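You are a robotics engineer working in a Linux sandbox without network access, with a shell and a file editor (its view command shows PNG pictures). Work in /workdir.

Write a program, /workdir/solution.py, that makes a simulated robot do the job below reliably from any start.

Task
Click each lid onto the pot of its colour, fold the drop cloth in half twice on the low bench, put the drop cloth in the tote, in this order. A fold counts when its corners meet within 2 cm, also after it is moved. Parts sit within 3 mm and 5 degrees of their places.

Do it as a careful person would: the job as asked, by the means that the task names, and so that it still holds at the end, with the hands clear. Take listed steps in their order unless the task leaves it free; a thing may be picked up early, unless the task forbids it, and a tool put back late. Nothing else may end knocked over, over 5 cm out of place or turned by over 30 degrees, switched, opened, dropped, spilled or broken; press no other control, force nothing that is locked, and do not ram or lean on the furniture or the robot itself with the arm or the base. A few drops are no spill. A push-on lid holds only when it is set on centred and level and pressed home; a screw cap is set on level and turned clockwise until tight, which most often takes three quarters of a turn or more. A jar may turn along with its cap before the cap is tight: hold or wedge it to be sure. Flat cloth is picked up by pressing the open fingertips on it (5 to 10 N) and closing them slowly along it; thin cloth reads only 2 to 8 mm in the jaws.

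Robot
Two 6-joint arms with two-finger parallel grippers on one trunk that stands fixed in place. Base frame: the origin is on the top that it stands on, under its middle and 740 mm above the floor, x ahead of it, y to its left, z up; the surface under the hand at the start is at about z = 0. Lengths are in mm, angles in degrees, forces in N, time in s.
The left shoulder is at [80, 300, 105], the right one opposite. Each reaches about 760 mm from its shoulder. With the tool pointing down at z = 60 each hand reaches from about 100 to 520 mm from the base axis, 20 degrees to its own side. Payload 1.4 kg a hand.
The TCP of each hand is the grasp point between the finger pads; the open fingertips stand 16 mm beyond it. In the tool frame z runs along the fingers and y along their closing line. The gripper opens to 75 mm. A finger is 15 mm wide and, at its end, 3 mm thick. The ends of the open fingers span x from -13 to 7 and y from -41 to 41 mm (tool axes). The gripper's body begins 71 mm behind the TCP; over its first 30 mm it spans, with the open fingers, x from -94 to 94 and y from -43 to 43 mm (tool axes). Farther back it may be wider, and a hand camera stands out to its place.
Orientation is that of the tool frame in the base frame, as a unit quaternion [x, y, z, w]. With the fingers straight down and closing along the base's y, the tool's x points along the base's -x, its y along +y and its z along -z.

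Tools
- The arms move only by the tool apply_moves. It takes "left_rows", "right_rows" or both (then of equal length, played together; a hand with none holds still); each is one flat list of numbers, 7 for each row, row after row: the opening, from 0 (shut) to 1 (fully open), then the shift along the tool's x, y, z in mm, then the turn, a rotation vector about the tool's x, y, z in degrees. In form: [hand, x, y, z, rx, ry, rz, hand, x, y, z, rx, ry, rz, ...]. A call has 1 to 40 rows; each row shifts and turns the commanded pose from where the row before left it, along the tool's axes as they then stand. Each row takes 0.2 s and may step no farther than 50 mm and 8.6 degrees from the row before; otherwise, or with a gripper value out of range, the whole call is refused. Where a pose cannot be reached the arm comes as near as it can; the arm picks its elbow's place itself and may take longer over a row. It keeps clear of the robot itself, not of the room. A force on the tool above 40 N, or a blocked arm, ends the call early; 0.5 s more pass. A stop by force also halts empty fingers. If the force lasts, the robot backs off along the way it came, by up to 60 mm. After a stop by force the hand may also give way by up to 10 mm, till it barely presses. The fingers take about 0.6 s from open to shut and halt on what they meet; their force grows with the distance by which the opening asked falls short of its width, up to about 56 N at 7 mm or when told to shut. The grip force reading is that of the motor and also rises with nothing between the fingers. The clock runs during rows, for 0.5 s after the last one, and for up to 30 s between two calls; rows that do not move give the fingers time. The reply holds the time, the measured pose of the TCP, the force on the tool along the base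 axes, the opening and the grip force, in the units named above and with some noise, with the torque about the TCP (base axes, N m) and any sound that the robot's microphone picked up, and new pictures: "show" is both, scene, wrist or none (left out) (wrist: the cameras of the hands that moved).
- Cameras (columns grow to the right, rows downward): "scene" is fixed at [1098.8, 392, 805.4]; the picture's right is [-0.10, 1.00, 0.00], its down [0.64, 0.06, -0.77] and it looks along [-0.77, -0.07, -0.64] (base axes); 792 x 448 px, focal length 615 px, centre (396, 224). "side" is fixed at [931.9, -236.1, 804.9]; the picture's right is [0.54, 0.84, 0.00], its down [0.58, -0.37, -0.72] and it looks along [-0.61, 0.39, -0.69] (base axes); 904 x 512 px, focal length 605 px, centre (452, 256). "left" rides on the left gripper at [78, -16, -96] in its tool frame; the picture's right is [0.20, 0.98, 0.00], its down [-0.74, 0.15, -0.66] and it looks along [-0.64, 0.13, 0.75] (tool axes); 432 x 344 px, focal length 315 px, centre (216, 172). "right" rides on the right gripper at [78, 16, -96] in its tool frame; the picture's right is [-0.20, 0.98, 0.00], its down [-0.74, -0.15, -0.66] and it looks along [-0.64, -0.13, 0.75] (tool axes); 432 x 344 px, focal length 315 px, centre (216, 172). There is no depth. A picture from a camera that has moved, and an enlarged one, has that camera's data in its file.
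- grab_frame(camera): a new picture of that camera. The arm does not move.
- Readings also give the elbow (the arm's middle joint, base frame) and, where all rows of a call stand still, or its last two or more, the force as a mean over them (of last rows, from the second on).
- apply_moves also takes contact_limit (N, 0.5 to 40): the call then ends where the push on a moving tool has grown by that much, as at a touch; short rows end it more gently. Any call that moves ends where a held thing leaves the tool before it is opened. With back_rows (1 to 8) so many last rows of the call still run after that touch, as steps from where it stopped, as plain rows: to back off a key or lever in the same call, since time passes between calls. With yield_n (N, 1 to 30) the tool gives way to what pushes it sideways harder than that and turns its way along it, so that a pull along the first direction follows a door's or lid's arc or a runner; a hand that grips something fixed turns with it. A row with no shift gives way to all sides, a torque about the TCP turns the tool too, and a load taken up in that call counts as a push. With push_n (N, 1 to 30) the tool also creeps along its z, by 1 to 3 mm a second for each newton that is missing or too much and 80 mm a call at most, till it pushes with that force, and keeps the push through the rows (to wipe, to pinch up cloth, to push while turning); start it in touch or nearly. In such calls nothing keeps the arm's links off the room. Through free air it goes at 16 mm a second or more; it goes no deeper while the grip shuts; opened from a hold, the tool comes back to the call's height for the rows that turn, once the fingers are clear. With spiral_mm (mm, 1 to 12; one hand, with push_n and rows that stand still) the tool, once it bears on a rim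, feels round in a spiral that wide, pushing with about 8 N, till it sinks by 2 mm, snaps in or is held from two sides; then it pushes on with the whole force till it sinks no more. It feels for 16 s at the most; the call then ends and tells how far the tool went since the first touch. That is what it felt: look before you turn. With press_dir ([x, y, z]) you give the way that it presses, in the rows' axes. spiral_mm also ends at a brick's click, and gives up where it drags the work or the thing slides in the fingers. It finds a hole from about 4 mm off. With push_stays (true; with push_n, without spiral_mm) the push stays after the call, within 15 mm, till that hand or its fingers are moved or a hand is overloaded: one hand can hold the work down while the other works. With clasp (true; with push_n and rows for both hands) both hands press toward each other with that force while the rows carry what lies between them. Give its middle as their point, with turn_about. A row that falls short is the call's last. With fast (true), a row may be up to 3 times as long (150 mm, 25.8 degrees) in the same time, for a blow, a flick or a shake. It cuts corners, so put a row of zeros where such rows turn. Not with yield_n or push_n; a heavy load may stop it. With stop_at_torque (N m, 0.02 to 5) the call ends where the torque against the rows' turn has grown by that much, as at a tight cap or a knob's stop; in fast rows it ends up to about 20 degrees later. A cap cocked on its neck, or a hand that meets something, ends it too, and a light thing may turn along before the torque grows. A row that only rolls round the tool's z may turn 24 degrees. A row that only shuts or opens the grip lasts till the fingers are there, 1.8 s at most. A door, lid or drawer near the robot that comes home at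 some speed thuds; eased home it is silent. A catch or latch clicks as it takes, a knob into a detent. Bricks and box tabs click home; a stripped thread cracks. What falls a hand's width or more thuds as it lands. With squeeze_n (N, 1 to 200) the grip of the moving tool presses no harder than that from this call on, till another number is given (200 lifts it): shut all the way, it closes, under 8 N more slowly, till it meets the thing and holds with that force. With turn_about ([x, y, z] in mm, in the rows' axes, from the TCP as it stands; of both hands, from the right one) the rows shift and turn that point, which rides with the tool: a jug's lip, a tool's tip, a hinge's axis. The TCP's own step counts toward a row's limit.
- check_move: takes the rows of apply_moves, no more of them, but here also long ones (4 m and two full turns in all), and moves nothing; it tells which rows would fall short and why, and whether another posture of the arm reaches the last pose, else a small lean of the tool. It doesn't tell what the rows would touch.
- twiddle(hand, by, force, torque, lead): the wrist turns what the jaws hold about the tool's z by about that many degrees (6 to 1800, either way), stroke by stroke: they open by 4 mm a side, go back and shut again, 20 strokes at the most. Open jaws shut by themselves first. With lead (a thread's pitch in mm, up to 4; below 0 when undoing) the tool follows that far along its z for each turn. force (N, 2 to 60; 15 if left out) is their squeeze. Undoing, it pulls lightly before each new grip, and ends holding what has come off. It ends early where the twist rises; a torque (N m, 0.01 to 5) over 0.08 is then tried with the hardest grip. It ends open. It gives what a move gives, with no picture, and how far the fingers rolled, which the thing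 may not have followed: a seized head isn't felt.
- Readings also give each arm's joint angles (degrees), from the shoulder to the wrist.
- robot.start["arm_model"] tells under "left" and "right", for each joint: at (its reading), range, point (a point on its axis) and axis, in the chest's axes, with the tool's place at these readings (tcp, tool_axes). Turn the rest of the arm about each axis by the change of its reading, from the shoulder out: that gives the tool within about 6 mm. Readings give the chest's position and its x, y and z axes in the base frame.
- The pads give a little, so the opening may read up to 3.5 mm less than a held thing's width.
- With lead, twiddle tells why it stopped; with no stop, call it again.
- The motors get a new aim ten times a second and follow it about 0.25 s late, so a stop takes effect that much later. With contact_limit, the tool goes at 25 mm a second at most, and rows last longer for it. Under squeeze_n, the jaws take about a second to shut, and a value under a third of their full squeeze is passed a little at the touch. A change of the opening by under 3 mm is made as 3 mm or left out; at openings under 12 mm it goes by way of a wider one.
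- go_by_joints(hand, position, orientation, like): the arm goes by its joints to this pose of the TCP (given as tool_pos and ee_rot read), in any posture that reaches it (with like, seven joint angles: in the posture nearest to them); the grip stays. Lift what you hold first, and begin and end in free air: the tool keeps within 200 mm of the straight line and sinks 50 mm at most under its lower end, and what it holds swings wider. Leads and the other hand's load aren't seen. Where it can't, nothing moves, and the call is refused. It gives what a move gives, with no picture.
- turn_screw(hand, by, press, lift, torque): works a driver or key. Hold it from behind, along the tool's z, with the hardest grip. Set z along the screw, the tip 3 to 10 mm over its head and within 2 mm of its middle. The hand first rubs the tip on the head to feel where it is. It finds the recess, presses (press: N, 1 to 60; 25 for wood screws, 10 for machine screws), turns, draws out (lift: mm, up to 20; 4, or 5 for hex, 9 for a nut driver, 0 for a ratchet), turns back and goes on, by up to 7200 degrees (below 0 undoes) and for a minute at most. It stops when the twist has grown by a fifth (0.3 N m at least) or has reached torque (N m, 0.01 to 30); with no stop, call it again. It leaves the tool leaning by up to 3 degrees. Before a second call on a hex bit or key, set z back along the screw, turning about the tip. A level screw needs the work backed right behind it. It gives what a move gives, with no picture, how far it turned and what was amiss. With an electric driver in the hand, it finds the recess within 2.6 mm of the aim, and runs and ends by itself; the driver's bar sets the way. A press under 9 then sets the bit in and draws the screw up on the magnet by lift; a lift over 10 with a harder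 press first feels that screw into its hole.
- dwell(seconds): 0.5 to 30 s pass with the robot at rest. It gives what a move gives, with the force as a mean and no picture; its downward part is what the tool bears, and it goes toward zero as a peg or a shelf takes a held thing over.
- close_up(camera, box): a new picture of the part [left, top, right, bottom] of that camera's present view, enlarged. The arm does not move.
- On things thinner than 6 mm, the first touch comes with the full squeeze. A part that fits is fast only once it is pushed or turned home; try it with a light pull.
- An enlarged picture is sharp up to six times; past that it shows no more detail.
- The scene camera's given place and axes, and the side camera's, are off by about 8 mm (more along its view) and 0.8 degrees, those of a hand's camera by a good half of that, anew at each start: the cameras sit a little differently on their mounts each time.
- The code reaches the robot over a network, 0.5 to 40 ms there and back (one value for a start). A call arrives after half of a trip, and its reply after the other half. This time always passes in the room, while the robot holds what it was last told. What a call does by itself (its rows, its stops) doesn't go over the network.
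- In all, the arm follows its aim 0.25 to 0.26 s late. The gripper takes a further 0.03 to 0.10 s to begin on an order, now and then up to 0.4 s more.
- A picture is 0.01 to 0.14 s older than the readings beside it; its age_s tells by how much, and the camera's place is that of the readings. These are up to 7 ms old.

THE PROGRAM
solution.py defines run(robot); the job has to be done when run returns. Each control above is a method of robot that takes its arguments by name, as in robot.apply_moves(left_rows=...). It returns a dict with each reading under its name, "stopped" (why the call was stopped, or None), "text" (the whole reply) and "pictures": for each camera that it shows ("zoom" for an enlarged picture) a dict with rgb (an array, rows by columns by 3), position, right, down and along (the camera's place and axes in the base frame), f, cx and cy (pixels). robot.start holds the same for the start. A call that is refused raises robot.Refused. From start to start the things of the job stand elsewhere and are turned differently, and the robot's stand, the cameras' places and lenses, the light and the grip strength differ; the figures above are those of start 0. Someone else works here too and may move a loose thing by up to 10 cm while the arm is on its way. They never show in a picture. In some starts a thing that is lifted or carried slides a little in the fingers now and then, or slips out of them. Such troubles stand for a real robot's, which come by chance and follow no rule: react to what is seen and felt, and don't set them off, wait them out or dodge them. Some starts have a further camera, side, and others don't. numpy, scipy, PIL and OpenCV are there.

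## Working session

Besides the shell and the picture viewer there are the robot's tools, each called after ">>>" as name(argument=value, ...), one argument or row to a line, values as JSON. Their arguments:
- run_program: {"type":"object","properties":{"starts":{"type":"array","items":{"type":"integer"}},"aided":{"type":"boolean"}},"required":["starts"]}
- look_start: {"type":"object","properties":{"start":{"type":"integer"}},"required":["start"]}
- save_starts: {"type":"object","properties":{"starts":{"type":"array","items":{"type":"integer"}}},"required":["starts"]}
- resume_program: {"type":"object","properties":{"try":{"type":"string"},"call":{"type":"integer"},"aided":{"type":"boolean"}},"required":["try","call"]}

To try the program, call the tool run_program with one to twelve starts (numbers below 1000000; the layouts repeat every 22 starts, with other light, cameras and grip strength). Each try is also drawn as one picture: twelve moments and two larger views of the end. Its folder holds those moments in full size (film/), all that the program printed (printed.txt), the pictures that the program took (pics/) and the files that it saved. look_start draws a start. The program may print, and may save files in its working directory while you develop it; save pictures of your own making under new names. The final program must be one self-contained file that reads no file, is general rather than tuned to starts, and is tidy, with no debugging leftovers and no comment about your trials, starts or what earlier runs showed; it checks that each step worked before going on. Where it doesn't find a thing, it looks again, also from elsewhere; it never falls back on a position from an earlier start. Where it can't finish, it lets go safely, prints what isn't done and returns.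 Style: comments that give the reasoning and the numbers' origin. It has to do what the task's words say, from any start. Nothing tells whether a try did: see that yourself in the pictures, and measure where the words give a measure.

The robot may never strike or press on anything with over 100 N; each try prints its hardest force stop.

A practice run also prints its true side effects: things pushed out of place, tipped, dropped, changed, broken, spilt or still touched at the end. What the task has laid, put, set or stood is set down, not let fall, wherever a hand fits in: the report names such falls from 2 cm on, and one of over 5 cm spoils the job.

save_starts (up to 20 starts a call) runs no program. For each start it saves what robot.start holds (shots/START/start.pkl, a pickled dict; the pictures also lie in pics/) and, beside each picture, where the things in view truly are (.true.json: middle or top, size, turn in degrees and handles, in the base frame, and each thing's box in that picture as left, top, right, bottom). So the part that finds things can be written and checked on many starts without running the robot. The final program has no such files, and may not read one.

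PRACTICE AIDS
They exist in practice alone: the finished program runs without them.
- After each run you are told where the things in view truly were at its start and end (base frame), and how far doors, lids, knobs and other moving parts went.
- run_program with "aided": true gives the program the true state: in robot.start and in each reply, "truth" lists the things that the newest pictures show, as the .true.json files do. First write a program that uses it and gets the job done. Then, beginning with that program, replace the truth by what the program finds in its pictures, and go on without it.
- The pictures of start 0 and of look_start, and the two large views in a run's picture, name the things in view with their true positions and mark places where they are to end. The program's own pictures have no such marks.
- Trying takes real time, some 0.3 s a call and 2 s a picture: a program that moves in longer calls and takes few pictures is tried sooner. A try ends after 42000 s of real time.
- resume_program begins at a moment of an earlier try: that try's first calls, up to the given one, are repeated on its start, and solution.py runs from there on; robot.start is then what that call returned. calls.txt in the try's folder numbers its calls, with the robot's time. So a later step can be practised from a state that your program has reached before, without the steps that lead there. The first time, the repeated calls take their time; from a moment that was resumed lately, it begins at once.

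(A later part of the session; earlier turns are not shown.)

View /workdir/view/a.png

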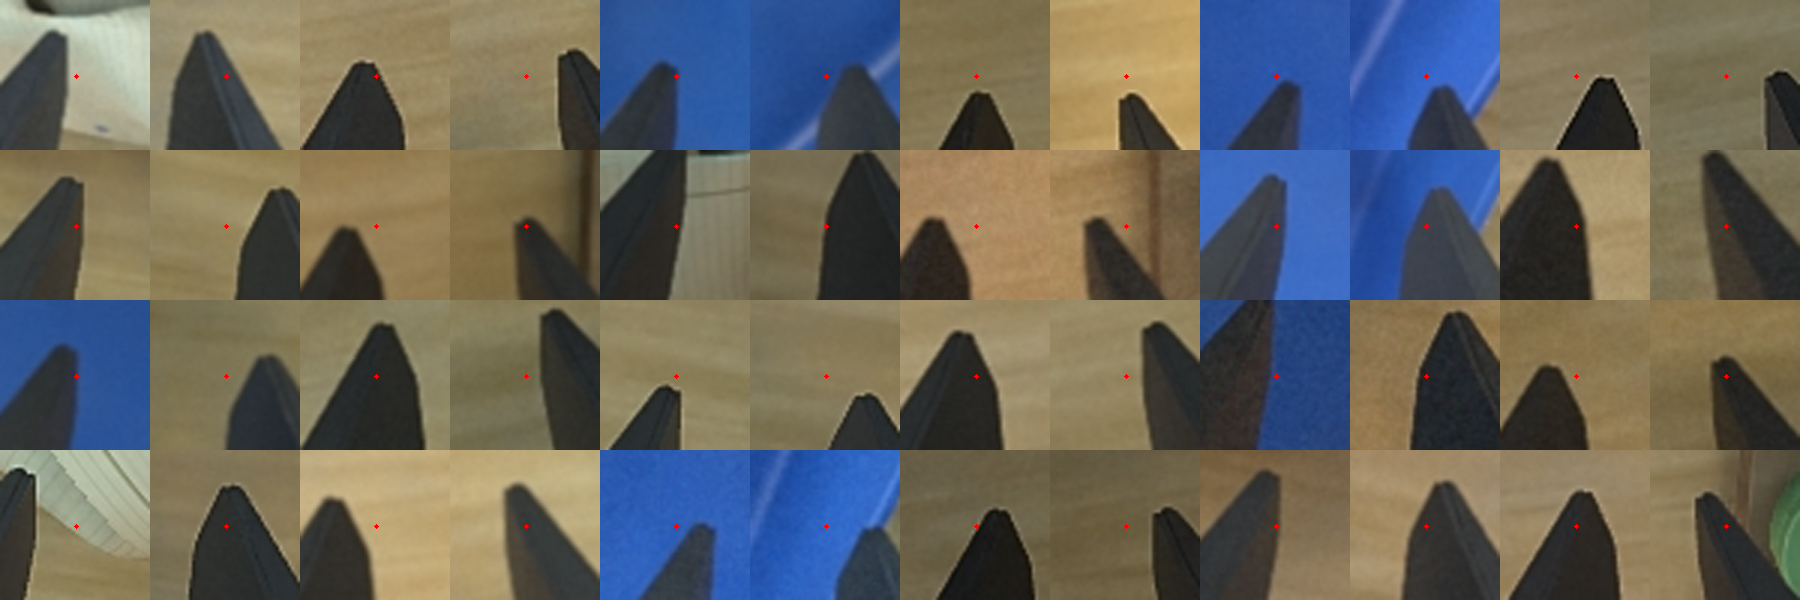

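```bash
mkdir -p /workdir/src; cd /workdir/src; cat > a_core.py <<'E'
import itertools

import cv2
import numpy as np
from scipy.ndimage import map_coordinates
from scipy.optimize import linear_sum_assignment
from scipy.spatial.transform import Rotation

# ----------------------------------------------------------------------------
# Geometry (mm and radians; base frame, the bench top is z = 0)
# ----------------------------------------------------------------------------

DEG = np.pi / 180
UP = np.array([0.0, 0.0, 1.0])
DOWN = np.diag([-1.0, 1.0, -1.0])  # tool axes: fingers down, closing along y


class Trouble(Exception):
    """A step has not worked; the text says why."""


def unit(v):
    v = np.asarray(v, float)
    return v / np.maximum(np.linalg.norm(v, axis=-1, keepdims=True), 1e-9)


def norm(v):
    return np.linalg.norm(v, axis=-1)


def turn(axis, angle):
    """Rotation matrices about coordinate axis 0, 1 or 2."""
    angle = np.asarray(angle, float)
    i, j = (axis + 1) % 3, (axis + 2) % 3
    m = np.zeros(angle.shape + (3, 3))
    m[..., axis, axis] = 1
    m[..., i, i] = m[..., j, j] = np.cos(angle)
    m[..., j, i] = np.sin(angle)
    m[..., i, j] = -np.sin(angle)
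    return m


def from_rotvec(v):
    return Rotation.from_rotvec(v).as_matrix()


def to_rotvec(m):
    return Rotation.from_matrix(m).as_rotvec()


def heading(v):
    v = np.asarray(v, float)
    return np.arctan2(v[..., 1], v[..., 0])


def along(angle):
    """Level unit vectors with these headings."""
    angle = np.asarray(angle, float)
    return np.stack([np.cos(angle), np.sin(angle), 0 * angle], -1)


def wrap(angle):
    return (angle + np.pi) % (2 * np.pi) - np.pi


def at_height(p, z):
    p = np.asarray(p, float)
    return np.stack([p[..., 0], p[..., 1], z + 0 * p[..., 0]], -1)


def tool_axes(yaw, lean=0.0, swing=0.0):
    """The hand turned by yaw about the vertical, its tips leant ahead about the
    closing line and swung sideways."""
    return turn(2, yaw) @ turn(1, -np.asarray(lean, float)) @ turn(0, swing) @ DOWN


def grid(*axes):
    return [a.ravel() for a in np.meshgrid(*axes, indexing="ij")]


def box_corners(centre, half):
    signs = np.array(list(itertools.product((-1, 1), repeat=3)))
    return np.asarray(centre, float) + signs * half


class View:
    """A picture with its pinhole camera; axes has the rows right, down, along."""

    def __init__(self, picture):
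        self.rgb = picture["rgb"]
        self.size = np.array(self.rgb.shape[1::-1])
        self.f = picture["f"]
        self.centre = np.array([picture["cx"], picture["cy"]]) - 0.5
        u, _, v = np.linalg.svd([picture["right"], picture["down"], picture["along"]])
        self.told = np.array(picture["position"], float), u @ v
        self.place, self.axes = self.told

    def pixel(self, points):
        q = (np.asarray(points, float) - self.place) @ self.axes.T
        return self.centre + self.f * q[..., :2] / np.maximum(q[..., 2:], 1.0)

    def ray(self, pixels):
        xy = (np.asarray(pixels, float) - self.centre) / self.f
        return unit(np.concatenate([xy, np.ones_like(xy[..., :1])], -1) @ self.axes)

    def on_level(self, pixels, z):
        d = self.ray(pixels)
        return self.place + d * ((z - self.place[2]) / np.minimum(d[..., 2], -1e-3))[..., None]

    def shows(self, points, border=2):
        u = self.pixel(points)
        return np.all((u > border) & (u < self.size - 1 - border), -1)

    def sample(self, image, points):
        """The image's values at these places in the room, 0 outside the picture."""
        u = self.pixel(points)
        return map_coordinates(image, [u[..., 1], u[..., 0]], order=1)

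    def mm_per_pixel(self, point):
        return norm(point - self.place) / self.f


# ----------------------------------------------------------------------------
# One arm: kinematics, the error of its readings, its bulk
# ----------------------------------------------------------------------------

# Link sizes from robot.start["arm_model"]. The six angles are base yaw, shoulder,
# elbow, wrist pitch, wrist swing and roll, all 0 with the upper arm upright and
# the fingers down.
SHOULDER_OUT, UPPER_ARM, FOREARM, WRIST_DROP = 20.0, 264.0, np.array([245.0, 0, 60]), 74.0
WRIST_TO_TCP = np.array([44.0, 0, 166.3])
TIP = np.array([3.0, 0, 16])  # middle of the fingers' ends, tool axes
JAW = 75.0
# Joint springs in N mm per radian, from motor torque over lag when pressing.
STIFFNESS = np.array([80.0, 80, 80, 10, 10, 10]) * 1000
BACKLASH = 0.25 * DEG  # of the base joint, behind its encoder
USUAL_POSTURE = np.array([0, 15, -5, -20, 0, 0]) * DEG


class Arm:
    def __init__(self, name, reply):
        self.name = name
        self.side = 1 if name == "left" else -1
        self.base = np.array([60.0, 300 * self.side, 105])
        yaw = sorted([148 * self.side, -173 * self.side])
        # The elbow is kept 12 degrees short of straight, where the arm is singular.
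        self.low = np.array([yaw[0], -88, -64, -178, -88, -118]) * DEG
        self.high = np.array([yaw[1], 118, 85, -2, 88, 118]) * DEG
        # Joint offsets (6), their slopes over the angle (6), and the shift (3) and
        # turn (3) of the camera on its mount: all found by the survey.
        self.errors = np.zeros(18)
        self.slack = 0.0
        self.read(reply)
        self.aim = self.reading.copy()  # what the motors are told
        self.lead = np.zeros(6)  # the part of the aim that only overcomes friction
        self.grip = self.opening / JAW
        self.unsure = 0

    def read(self, reply):
        place = np.array(reply[self.name + "_tool_pos"], float)
        axes = Rotation.from_quat(reply[self.name + "_ee_rot"]).as_matrix()
        self.reading = self.inverse(place, axes, clip=True)
        self.opening = reply[self.name + "_opening"]
        self.squeeze = reply[self.name + "_gripper_force"]

    def chain(self, q):
        """Points on the six joints and the TCP, the joints' axes, and the tool's axes."""
        q = np.asarray(q, float)
        r1 = turn(2, q[..., 0])
        r2 = r1 @ turn(1, q[..., 1])
        r3 = r2 @ turn(1, q[..., 2])
        r4 = r3 @ turn(1, q[..., 3])
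        r5 = r4 @ turn(0, q[..., 4])
        tool = r5 @ turn(2, q[..., 5]) @ DOWN
        shoulder = self.base + SHOULDER_OUT * r1[..., 0]
        elbow = shoulder + UPPER_ARM * r2[..., 2]
        pitch = elbow + r3 @ FOREARM
        wrist = pitch - WRIST_DROP * r4[..., 2]
        points = [self.base + 0 * wrist, shoulder, elbow, pitch, wrist, wrist,
                  wrist + tool @ WRIST_TO_TCP]
        axes = [r1[..., 2], r1[..., 1], r1[..., 1], r1[..., 1], r4[..., 0], r5[..., 2]]
        return np.stack(points, -2), np.stack(axes, -2), tool

    def forward(self, q):
        points, _, tool = self.chain(q)
        return points[..., 6, :], tool

    def inverse(self, place, tool, clip=False):
        """Joint angles, elbow up, for TCP poses; NaN where the arm is too short."""
        wrist = place - tool @ WRIST_TO_TCP - self.base
        yaw = heading(wrist)
        m = turn(2, -yaw) @ tool @ DOWN
        pitch = np.arctan2(m[..., 0, 2], m[..., 2, 2])
        out = norm(wrist[..., :2]) - SHOULDER_OUT + WRIST_DROP * np.sin(pitch)
        up = wrist[..., 2] + WRIST_DROP * np.cos(pitch)
        fore = norm(FOREARM)
        cos = (out ** 2 + up ** 2 - UPPER_ARM ** 2 - fore ** 2) / (2 * UPPER_ARM * fore)
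        bend = np.arccos(np.clip(cos, -1, 1))
        if not clip:
            bend = np.where(np.abs(cos) > 1, np.nan, bend)
        shoulder = np.arctan2(out, up) - np.arctan2(fore * np.sin(bend),
                                                    UPPER_ARM + fore * np.cos(bend))
        elbow = bend - np.arctan2(FOREARM[0], FOREARM[2])
        return np.stack([yaw, shoulder, elbow, pitch - shoulder - elbow,
                         np.arcsin(np.clip(-m[..., 1, 2], -1, 1)),
                         np.arctan2(m[..., 1, 0], m[..., 1, 1])], -1)

    def for_tip(self, tip, tool):
        return self.inverse(tip - tool @ TIP, tool)

    def true_angles(self, reading):
        return reading + self.errors[:6] + self.errors[6:12] * (reading - USUAL_POSTURE)

    def read_angles(self, q):
        slope = self.errors[6:12]
        return (q - self.errors[:6] + slope * USUAL_POSTURE) / (1 + slope)

    @property
    def q(self):
        """Where the links truly are."""
        return self.true_angles(self.reading) - [self.slack, 0, 0, 0, 0, 0]

    @property
    def pose(self):
        return self.forward(self.q)

    @property
    def tip(self):
        place, tool = self.pose
        return place + tool @ TIP

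    def room_in_joints(self, q):
        """The least angle to a joint's end; negative where q is out of reach."""
        reading = self.read_angles(q)
        room = np.minimum(reading - self.low, self.high - reading).min(-1)
        return np.where(np.isnan(room), -1.0, room)

    def friction(self, q):
        """How far each joint trails a slow aim. Measured by moving to and fro: the
        shoulder's share grows with the arm's reach, as its load does."""
        reach = norm((self.chain(q)[0][..., 3, :] - self.base)[..., :2])
        trail = np.zeros(np.shape(q)) + [0.27, 0, 0.85, 0.72, 0.6, 0.55]
        trail[..., 1] = np.clip(reach / 300 - 0.15, 0.4, 1.5)
        return trail * DEG

    def jacobian(self, q, point):
        points, axes, _ = self.chain(q)
        return np.cross(axes, point - points[:6]).T

    def hand_bulk(self, opening):
        """Spheres (x, y, z, radius; tool axes) that fill fingers, body and camera."""
        spheres = [(78, -16 * self.side, -100, 17), (40, -8 * self.side, -110, 10),
                   (-44, 0, -105, 34), (-44, 0, -150, 34)]
        for sign in (-1, 1):
            # A finger is a wedge: (z, its two edges in x, its thickness).
            for z, back, front, thick in ((14.5, 0, 5, 3), (6, -6, 5, 5), (-4, -13, 4, 7),
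                                          (-18, -23, 2, 11), (-35, -36, -2, 18),
                                          (-55, -62, -8, 26)):
                for x in (back, front):
                    spheres.append((x, sign * (opening + thick) / 2, z, thick / 2))
            spheres += [(x, sign * y, -80, 13) for x in (-80, -45, -10)
                        for y in (20, max(40, opening / 2 + 22))]
        return np.array(spheres, float)

    def bulk(self, q, opening=None):
        """Centres and radii of spheres that fill the arm; the links' come first."""
        points, axes, tool = self.chain(q)
        shoulder, elbow, pitch, wrist = (points[..., i, :] for i in (1, 2, 3, 4))
        links = [shoulder + (elbow - shoulder) * t for t in (0, 0.25, 0.5, 0.75, 1)]
        links += [elbow + (pitch - elbow) * t for t in (0.25, 0.5, 0.75, 1)]
        links += [wrist, wrist + 50 * axes[..., 4, :]]
        hand = self.hand_bulk(self.grip * JAW if opening is None else opening)
        placed = points[..., 6:, :] + hand[:, :3] @ np.swapaxes(tool, -1, -2)
        radii = np.r_[50, 40, 40, 42, 52, 45, 42, 42, 48, 36, 36, hand[:, 3]]
        return np.concatenate([np.stack(links, -2), placed], -2), radii


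LINK_SPHERES = 11
E
cat > b_motion.py <<'E'


# ----------------------------------------------------------------------------
# Moving the arms
# ----------------------------------------------------------------------------

ROW_SHIFT, ROW_TURN = 49.0, 8.4 * DEG  # just under what apply_moves allows


def joint_line(q0, q1):
    steps = int(np.abs(q1 - q0).max() / (1.5 * DEG)) + 2
    return np.linspace(q0, q1, steps)


def pose_line(pose0, pose1, steps=None):
    """Places and tool axes on the straight way between two poses."""
    (p0, r0), (p1, r1) = pose0, pose1
    rotvec = to_rotvec(r0.T @ r1)
    steps = steps or int(max(norm(p1 - p0) / 5, norm(rotvec) / (1.5 * DEG))) + 2
    t = np.linspace(0, 1, steps)[:, None]
    return p0 + (p1 - p0) * t, r0 @ from_rotvec(rotvec * t)


def box_distance(points, centre, yaw, half):
    local = np.abs((points - centre) @ turn(2, yaw)) - half
    return norm(np.maximum(local, 0)) + np.minimum(local.max(-1), 0)


def post_distance(points, centre, radius, top):
    """Distance to an upright cylinder that stands on the bench."""
    out = norm(points[..., :2] - centre[:2]) - radius
    up = points[..., 2] - top
    return np.hypot(np.maximum(out, 0), np.maximum(up, 0)) + np.minimum(np.maximum(out, up), 0)


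class Mover:
    """Plays paths of true joint angles, and knows what the arms may run into."""

    def __init__(self, robot):
        self.robot = robot
        self.reply = robot.start
        self.left, self.right = Arm("left", robot.start), Arm("right", robot.start)
        self.arms = (self.left, self.right)
        self.things = []  # each has a method distance(points)
        self.sounds = ""

    def other(self, arm):
        return self.right if arm is self.left else self.left

    # -- clearance ------------------------------------------------------------

    def clearance(self, arm, q, opening=None, ignore=(), bench=True):
        """The arm's least gap to the things, the bench and the robot's fixed parts.
        With bench False the fingers may touch the bench."""
        q = np.nan_to_num(q)
        centres, radii = arm.bulk(q, opening)
        gap = centres[..., 2].copy()
        if not bench:
            gap[..., radii < 6] += 40
        for thing in self.things:
            if thing not in ignore:
                gap = np.minimum(gap, thing.distance(centres))
        # The trunk is a post on a foot. A higher bench with bottles stands behind it.
        origin = np.zeros(3)
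        gap = np.minimum(gap, post_distance(centres, origin, 55, 90))
        gap = np.minimum(gap, post_distance(centres, origin, 30, 1500))
        gap = np.minimum(gap, centres[..., 0] + 140)
        gap = np.minimum(gap, post_distance(centres, self.other(arm).base, 55, 150))
        own = post_distance(centres[..., LINK_SPHERES:, :], arm.base, 50, 150)
        upper = norm(centres[..., LINK_SPHERES:, None, :] - centres[..., None, 1:4, :])
        own = np.minimum(own, upper.min(-1) - 38)
        return np.minimum((gap - radii).min(-1), (own - radii[LINK_SPHERES:]).min(-1))

    def gap_between(self, arm, q, q_other=None):
        """The least gap between this arm at q and the other one."""
        other = self.other(arm)
        a, ra = arm.bulk(np.nan_to_num(q))
        b, rb = other.bulk(other.q if q_other is None else np.nan_to_num(q_other))
        keep = (ra > 8) | (ra < 2)  # the fingers' middles add nothing here
        d = norm(a[..., keep, None, :] - b[..., None, keep, :]) - ra[keep, None] - rb[keep]
        return d.min((-1, -2))

    def is_free(self, arm, q, gap=15.0, **options):
        q = np.asarray(q)
        free = np.atleast_1d(arm.room_in_joints(q) > 2.5 * DEG)
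        q = np.atleast_2d(q)
        if free.any():
            free[free] = self.clearance(arm, q[free], **options) > gap
        if free.any():
            free[free] = self.gap_between(arm, q[free]) > 20
        return free

    # -- playing rows ---------------------------------------------------------

    def send(self, aims, grips=None):
        """Takes each arm's aims, one a row. False if the robot stopped on the way."""
        count = len(next(iter(aims.values())))
        poses = {arm: arm.forward(np.vstack([arm.aim, aims[arm]])) for arm in aims}
        rows = {arm: [] for arm in aims}
        for k in range(count):
            steps = {arm: (p[k + 1] - p[k], to_rotvec(r[k].T @ r[k + 1]))
                     for arm, (p, r) in poses.items()}
            parts = int(max(max(norm(shift) / ROW_SHIFT, norm(rotvec) / ROW_TURN)
                            for shift, rotvec in steps.values())) + 1
            for arm, (shift, rotvec) in steps.items():
                if grips and arm in grips:
                    arm.grip = float(np.clip(grips[arm][k], 0, 1))
                for i in range(parts):
                    axes = poses[arm][1][k] @ from_rotvec(rotvec * i / parts)
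                    rows[arm].append([arm.grip, *(shift @ axes / parts), *(rotvec / parts / DEG)])
        self.sounds = ""
        for first in range(0, len(next(iter(rows.values()))), 40):
            self.take(self.robot.apply_moves(**{
                arm.name + "_rows": np.ravel(rows[arm][first:first + 40]).tolist()
                for arm in rows}))
            if self.reply["stopped"] or "out of reach" in self.reply["text"]:
                for arm in aims:
                    arm.aim, arm.lead, arm.unsure = arm.reading.copy(), np.zeros(6), 2
                return False
        for arm in aims:
            arm.aim = np.array(aims[arm][-1])
        return True

    def take(self, reply):
        self.reply = reply
        self.sounds += " ".join(line for line in reply["text"].lower().split("\n")
                                if "sound" in line or "hear" in line)
        for arm in self.arms:
            arm.read(reply)

    def follow(self, paths, speed=180.0, rest=0):
        """Plays paths of true joint angles (of equal length) together, at this speed of
        the TCP in mm/s, easing in and out. Each joint's aim leads by its friction."""
        cost = 0
        for arm, path in paths.items():
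            if np.isnan(path).any():
                raise Trouble(f"the {arm.name} arm cannot reach")
            place, tool = arm.forward(path)
            angle = norm(to_rotvec(np.swapaxes(tool[:-1], 1, 2) @ tool[1:]))
            angle = np.maximum(angle, np.abs(np.diff(path, axis=0)).max(1) / 1.5)
            cost = np.maximum(cost, np.maximum(norm(np.diff(place, axis=0)) / (0.2 * speed),
                                               angle / (DEG * np.clip(speed / 25, 3, 7.5))))
        cost = np.r_[0, np.cumsum(cost + 1e-9)]
        count = int(cost[-1] + 2.5)
        pace = np.minimum(1, np.minimum(np.arange(1, count + 1) / 2, np.arange(count, 0, -1) / 3))
        marks = np.cumsum(pace) / pace.sum() * cost[-1]
        aims = {}
        for arm, path in paths.items():
            wanted = arm.read_angles(np.stack([np.interp(marks, cost, j) for j in path.T], 1))
            trail = arm.friction(wanted)
            trail[:, 0] += BACKLASH
            now = arm.reading - [arm.slack, 0, 0, 0, 0, 0]
            leads = []
            for step, most in zip(np.diff(np.vstack([now, wanted]), axis=0), trail):
                # The lead builds up over the first half degree of a joint's travel.
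                arm.lead = np.clip(arm.lead + 4 * step, -most, most)
                arm.slack = np.clip(arm.slack + 4 * step[0], -BACKLASH, BACKLASH)
                leads.append(arm.lead)
            aims[arm] = np.clip(wanted + leads, arm.low - DEG, arm.high + DEG)
            aims[arm] = np.vstack([aims[arm]] + [aims[arm][-1]] * rest)
        if not self.send(aims):
            return False
        for arm, path in paths.items():
            if arm.unsure:
                # After a stop the robot's own aim is not known; it shows in the next moves.
                arm.aim += 0.7 * (arm.q - path[-1])
                arm.unsure -= 1
        return True

    def wait(self, arm, rows=2):
        return self.send({arm: [arm.aim] * rows})

    def set_jaws(self, openings, rows=1):
        """Brings the jaws of these arms to these widths in so many rows."""
        grips = {arm: np.linspace(arm.grip, width / JAW, rows + 1)[1:]
                 for arm, width in openings.items()}
        return self.send({arm: [arm.aim] * rows for arm in openings}, grips)

    def straight(self, arm, place, tool=None, speed=120.0, rest=0):
        pose = arm.pose
        line = pose_line(pose, (place, pose[1] if tool is None else tool))
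        return self.follow({arm: arm.inverse(*line)}, speed, rest)

    def nudge(self, arm, shift):
        """A small, exact shift of the fingertips by the three big joints. A joint that
        turns back must first wind its spring through the friction to the other side."""
        step = np.linalg.solve(arm.jacobian(arm.q, arm.tip)[:, :3], shift)
        most = arm.friction(arm.q)[:3]
        most[0] += BACKLASH
        worth_it = np.abs(step) > 0.05 * DEG
        turning = worth_it & (step * arm.lead[:3] < 0.5 * np.abs(step) * most)
        lead = np.where(turning, np.sign(step) * most * 0.8, arm.lead[:3])
        aim = arm.aim + np.r_[step * worth_it + lead - arm.lead[:3], 0, 0, 0]
        arm.lead[:3] = lead
        if worth_it[0]:
            arm.slack = np.sign(step[0]) * BACKLASH
        start = arm.aim
        return self.send({arm: [start + (aim - start) * t for t in (0.5, 0.85, 1, 1)]})

    def settle(self, arm, tip, tolerance=1.5, tries=4):
        for _ in range(tries):
            error = tip - arm.tip
            if norm(error) < tolerance or not self.nudge(arm, error):
                break

    # -- free travel ----------------------------------------------------------

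    def route(self, arm, goal):
        """A clear path to the goal: the straight one in the joints, or over postures
        with the hand raised and drawn in."""
        start = arm.q
        need = min(25.0, 0.8 * self.clearance(arm, np.array([start, goal])).min() - 1)
        apart = min(25.0, 0.8 * self.gap_between(arm, np.array([start, goal])).min() - 1)

        def raised(q, shoulder, elbow):
            pitch = min(-8 * DEG, q[1:4].sum() - (shoulder + elbow) * DEG)
            return np.r_[q[0], shoulder * DEG, elbow * DEG, pitch, 0.5 * q[4], q[5]]

        def lifted(q, by):
            return q - np.array([0, by, by, -by / 2, 0, 0]) * DEG

        options = [[]]
        for by in (6, 12, 20):
            options += [[lifted((start + goal) / 2, by)], [lifted(start, by), lifted(goal, by)]]
        for posture in ((0, -15), (-20, 0), (-35, 15)):
            high = [raised(start, *posture), raised(goal, *posture)]
            options += [high, [lifted(start, 8), *high, lifted(goal, 8)]]
        for vias in options:
            stops = [start, *(np.clip(v, arm.low + 6 * DEG, arm.high - 6 * DEG) for v in vias), goal]
            path = np.vstack([joint_line(a, b) for a, b in zip(stops, stops[1:])])
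            if (self.clearance(arm, path).min() > need
                    and self.gap_between(arm, path).min() > apart):
                return path
        return None

    def travel(self, arm, goal, speed=240.0, rest=0):
        for _ in range(2):
            path = self.route(arm, goal)
            if path is None:
                raise Trouble(f"no clear way for the {arm.name} arm")
            if self.follow({arm: path}, speed, rest):
                return
        raise Trouble(f"the {arm.name} arm was stopped: {self.reply['stopped']}")
E
cat > /workdir/build.py <<'E'
import sys,glob
src=''.join(open(f).read() for f in sorted(glob.glob('/workdir/src/[a-y]_*.py')))
open('/workdir/dev/lib.py','w').write(src)
if len(sys.argv)>1:
    open('/workdir/solution.py','w').write(src+'\n\n'+open('/workdir/dev/devtools.py').read()+'\n\n'+open(sys.argv[1]).read())
elif glob.glob('/workdir/src/z_*.py'):
    open('/workdir/solution.py','w').write(src+open(glob.glob('/workdir/src/z_*.py')[0]).read())
E
cat > /workdir/dev/devtools.py <<'E'
import pickle, time
np.set_printoptions(precision=1, suppress=True, linewidth=170)
_take = Mover.take
def take(self, reply):
    _take(self, reply)
    extra = [l for l in reply['text'].split('\n') if not any(l.startswith(a) for a in ('clock', 'left_', 'right_', 'chest', 'left joints', 'right joints'))]
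    if extra or reply['stopped']: print('   !', reply['clock'], reply['stopped'], extra)
Mover.take = take
E
mkdir -p /workdir/exp; cat > /workdir/exp/e1.py <<'E'
def run(robot):
    m=Mover(robot);arm=m.right;rng=np.random.default_rng(0)
    for k in range(7):
        p=np.array([rng.uniform(250,580),rng.uniform(-500,-250),110.])
        az=heading(p-arm.base);r=norm((p-arm.base)[:2])
        R=tool_axes(az+rng.uniform(-.5,.5)*(r<400),max(10,(r-330)/5.5)*DEG)
        q=arm.for_tip(p+[0,0,50],R)
        m.travel(arm,q);print('travel',r.round(),arm.tip-p-[0,0,50],(arm.q-q)/DEG)
        m.straight(arm,p-R@TIP,R,speed=80,rest=1);print('  down',arm.tip-p,(arm.q-arm.for_tip(p,R))/DEG)
        for i in range(3):
            m.nudge(arm,p-arm.tip);print('  nudge',arm.tip-p)
        p=p+rng.uniform(-2,2,3)
        for i in range(3):
            m.nudge(arm,p-arm.tip);print('  nudge2',arm.tip-p)
    place,R=arm.forward(arm.reading)
    r=robot.go_by_joints(hand='right',position=place.tolist(),orientation=Rotation.from_matrix(R).as_quat().tolist());print(m.reply['clock'],r['text'])
E
cd /workdir; python3 build.py exp/e1.py
```

```text
(no output)
```

>>> run_program(
  starts=[1],
)

```text
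start 1: the program ran to its end; ended at 83 s after 57 calls; force stops 0; side effects: none; picture: runs/010_start1/film.png
truly, at the start (base frame, mm): pot lid middle [505.0, -539.0, 19.0], turned 90.0 degrees; pot lid middle [585.0, -539.0, 19.0], turned 90.0 degrees; pot lid middle [345.0, -539.0, 19.0], turned 90.0 degrees; pot lid middle [425.0, -539.0, 19.0], turned 90.0 degrees; drop cloth middle [443.0, -222.0, 27.0], its own corners [[358.0, -126.0, 1.0], [416.0, -224.0, 1.0], [367.0, -324.0, 6.0], [522.0, -225.0, 1.0]], 15% lying open; low bench top [300.0, -120.0, 0.0], turned 90.0 degrees; tote top [486.0, 257.0, 4.0], turned 76.0 degrees; tote middle [486.0, 257.0, 30.0], turned 76.0 degrees; paint pot board middle [465.0, -485.0, 9.0], turned 90.0 degrees; paint pot strip middle [465.0, -449.0, 33.0], turned 90.0 degrees
truly, at the end (base frame, mm): pot lid middle [505.0, -539.0, 19.0], turned 90.0 degrees; pot lid middle [585.0, -539.0, 19.0], turned 90.0 degrees; pot lid middle [345.0, -539.0, 19.0], turned 90.0 degrees; pot lid middle [425.0, -539.0, 19.0], turned 90.0 degrees; drop cloth middle [443.0, -222.0, 27.0], its own corners [[358.0, -126.0, 1.0], [416.0, -224.0, 1.0], [367.0, -324.0, 6.0], [522.0, -225.0, 1.0]], 15% lying open; low bench top [300.0, -120.0, 0.0], turned 90.0 degrees; tote top [486.0, 257.0, 4.0], turned 76.0 degrees; tote middle [486.0, 257.0, 30.0], turned 76.0 degrees; paint pot strip middle [465.0, -449.0, 33.0], turned 90.0 degrees; paint pot board middle [465.0, -485.0, 9.0], turned 90.0 degrees
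-0.1  0.3  0.6]
  down [ 0.3  0.5 -4.1] [ 0.1  0.7 -0.2  0.2  0.  -0.1]
  nudge [-1.  -0.5 -0.2]
  nudge [ 0.9 -2.5 -0.3]
  nudge [1.6 0.3 0.2]
  nudge2 [1.6 0.2 0.4]
  nudge2 [-0.3  2.3 -0.2]
  nudge2 [-0.8  0.7 -0.2]
travel 391.0 [1.3 0.1 0.9] [-0.1  0.2 -0.5  0.1  0.4  0.1]
  down [-1.2 -0.3 -2.4] [-0.1  0.2  0.3  0.   0.2  0.2]
  nudge [ 0.5 -0.2 -0.2]
  nudge [ 1.1 -0.4  1.4]
  nudge [ 0.  -0.   0.4]
  nudge2 [0.8 0.3 1.2]
  nudge2 [-0.2  0.6 -0.4]
  nudge2 [-0.   1.3 -0.3]
travel 510.0 [-1.4 -0.6  0. ] [ 0.  -0.1  0.1  0.1 -0.4  0.1]
  down [-1.8  1.2 -5.6] [ 0.   0.3  0.5  0.1  0.1 -0.3]
  nudge [ 2.6 -0.1  2. ]
  nudge [0.2 0.6 0.2]
  nudge [0.  0.4 0.3]
  nudge2 [-1.1 -1.8  0.7]
  nudge2 [0.4 0.2 0.3]
  nudge2 [0.4 0.3 0.1]
travel 304.0 [ 0.9 -0.3 -1.6] [ 0.  -0.   0.4 -0.6  0.1  0.5]
  down [-1.3  0.7 -2.5] [ 0.1  0.1  0.5 -0.1 -0.2 -0.3]
  nudge [ 1.7 -0.2  0.2]
  nudge [1.2 0.1 0.4]
  nudge [-0.8  0.6  0.2]
  nudge2 [ 0.4 -0.5 -0.1]
  nudge2 [-0.1 -1.4  0.7]
  nudge2 [-0.7 -0.4 -0.6]
travel 407.0 [ 0.3 -0.1 -1.4] [-0.1 -0.2  0.6 -0.5 -0.  -0.5]
  down [-0.8  0.1 -3.3] [-0.1  0.3  0.2 -0.1  0.1 -0.1]
  nudge [ 2.4 -0.6  1.2]
  nudge [0.6 0.2 1.2]
  nudge [-2.4  2.1 -4.1]
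  nudge2 [ 1.6 -0.2  2.2]
  nudge2 [-2.   0.4 -2.6]
  nudge2 [ 1.5 -0.3  1.7]
travel 430.0 [-0.1  0.1 -0.8] [-0.  -0.   0.3 -0.2  0.1  0.1]
  down [-1.5  0.7 -3.5] [ 0.   0.1  0.6 -0.2  0.   0.2]
  nudge [ 2.3 -0.2  1.6]
  nudge [-0.2  0.5 -0. ]
  nudge [0.2 1.8 0.3]
  nudge2 [0.8 0.3 2.4]
  nudge2 [-0.2 -0.6  0.4]
  nudge2 [-1.  -1.8 -0.8]
travel 351.0 [-1.6  0.  -1.5] [ 0.  -0.   0.4  0.  -0.1 -0.4]
  down [-1.5  0.1 -2.4] [-0.  -0.1  0.6 -0.3  0.1 -0. ]
  nudge [1.8 1.5 0.9]
  nudge [ 0.4  1.5 -0.2]
  nudge [ 0.4 -0.6 -0.1]
  nudge2 [-0.8 -2.1 -1. ]
  nudge2 [-0.1 -0.8  0.3]
  nudge2 [1.4 0.7 0.1]
82.6 clock: 83.3
left_tool_pos: [395.7, 294.0, 115.2]
left_ee_rot: [-0.003, 1.0, -0.005, -0.009]
left_force: [-0.3, -0.4, 0.1]
left_ft_torque: [0.0, -0.01, -0.02]
left_opening: 75.0
left_gripper_force: 0.1
left_joint angles: [0.6, 25.0, 0.0, 76.3, 79.6, 89.3, 0.9]
left_elbow: [192.2, 299.1, 343.9]
right_tool_pos: [411.1, -275.7, 125.6]
right_ee_rot: [-0.248, 0.964, 0.022, 0.088]
right_force: [0.4, 0.4, 0.3]
right_ft_torque: [-0.02, -0.01, 0.0]
right_opening: 75.0
right_gripper_force: 0.1
right_joint angles: [4.9, 17.6, 0.0, 83.1, 69.7, 85.8, -23.7]
right_elbow: [159.0, -291.8, 357.0]
chest position: [-0.0, -0.1, 105.2]
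chest axes: [[1.0, 0.0, 0.0], [0.0, 1.0, 0.0], [0.0, 0.0, 1.0]]
```

```bash
cd /workdir; ls; ls src dev exp runs; wc -l src/*.py dev/*.py exp/*.py; cat build.py
```

```text
build.py
dev
exp
pics
runs
shots
solution.py
src
start0
truth.py
view
dev:
__pycache__
an1.py
an2.py
an3.py
an4.py
cam.py
devtools.py
kin.py
lib.py
pics.py
pnp.pkl
pots0.py
rob.py

exp:
e1.py

runs:
003_start0
004_start2
005_start8
006_start18
006_start6
006_start9
007_start14
008_start14
009_start1
009_start6
010_start1

src:
a_core.py
b_motion.py
  278 src/a_core.py
  243 src/b_motion.py
   16 dev/an1.py
   33 dev/an2.py
   18 dev/an3.py
   16 dev/an4.py
   33 dev/cam.py
    8 dev/devtools.py
   53 dev/kin.py
  521 dev/lib.py
   14 dev/pics.py
   85 dev/pots0.py
   73 dev/rob.py
   16 exp/e1.py
 1407 total
import sys,glob
src=''.join(open(f).read() for f in sorted(glob.glob('/workdir/src/[a-y]_*.py')))
open('/workdir/dev/lib.py','w').write(src)
if len(sys.argv)>1:
    open('/workdir/solution.py','w').write(src+'\n\n'+open('/workdir/dev/devtools.py').read()+'\n\n'+open(sys.argv[1]).read())
elif glob.glob('/workdir/src/z_*.py'):
    open('/workdir/solution.py','w').write(src+open(glob.glob('/workdir/src/z_*.py')[0]).read())
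```

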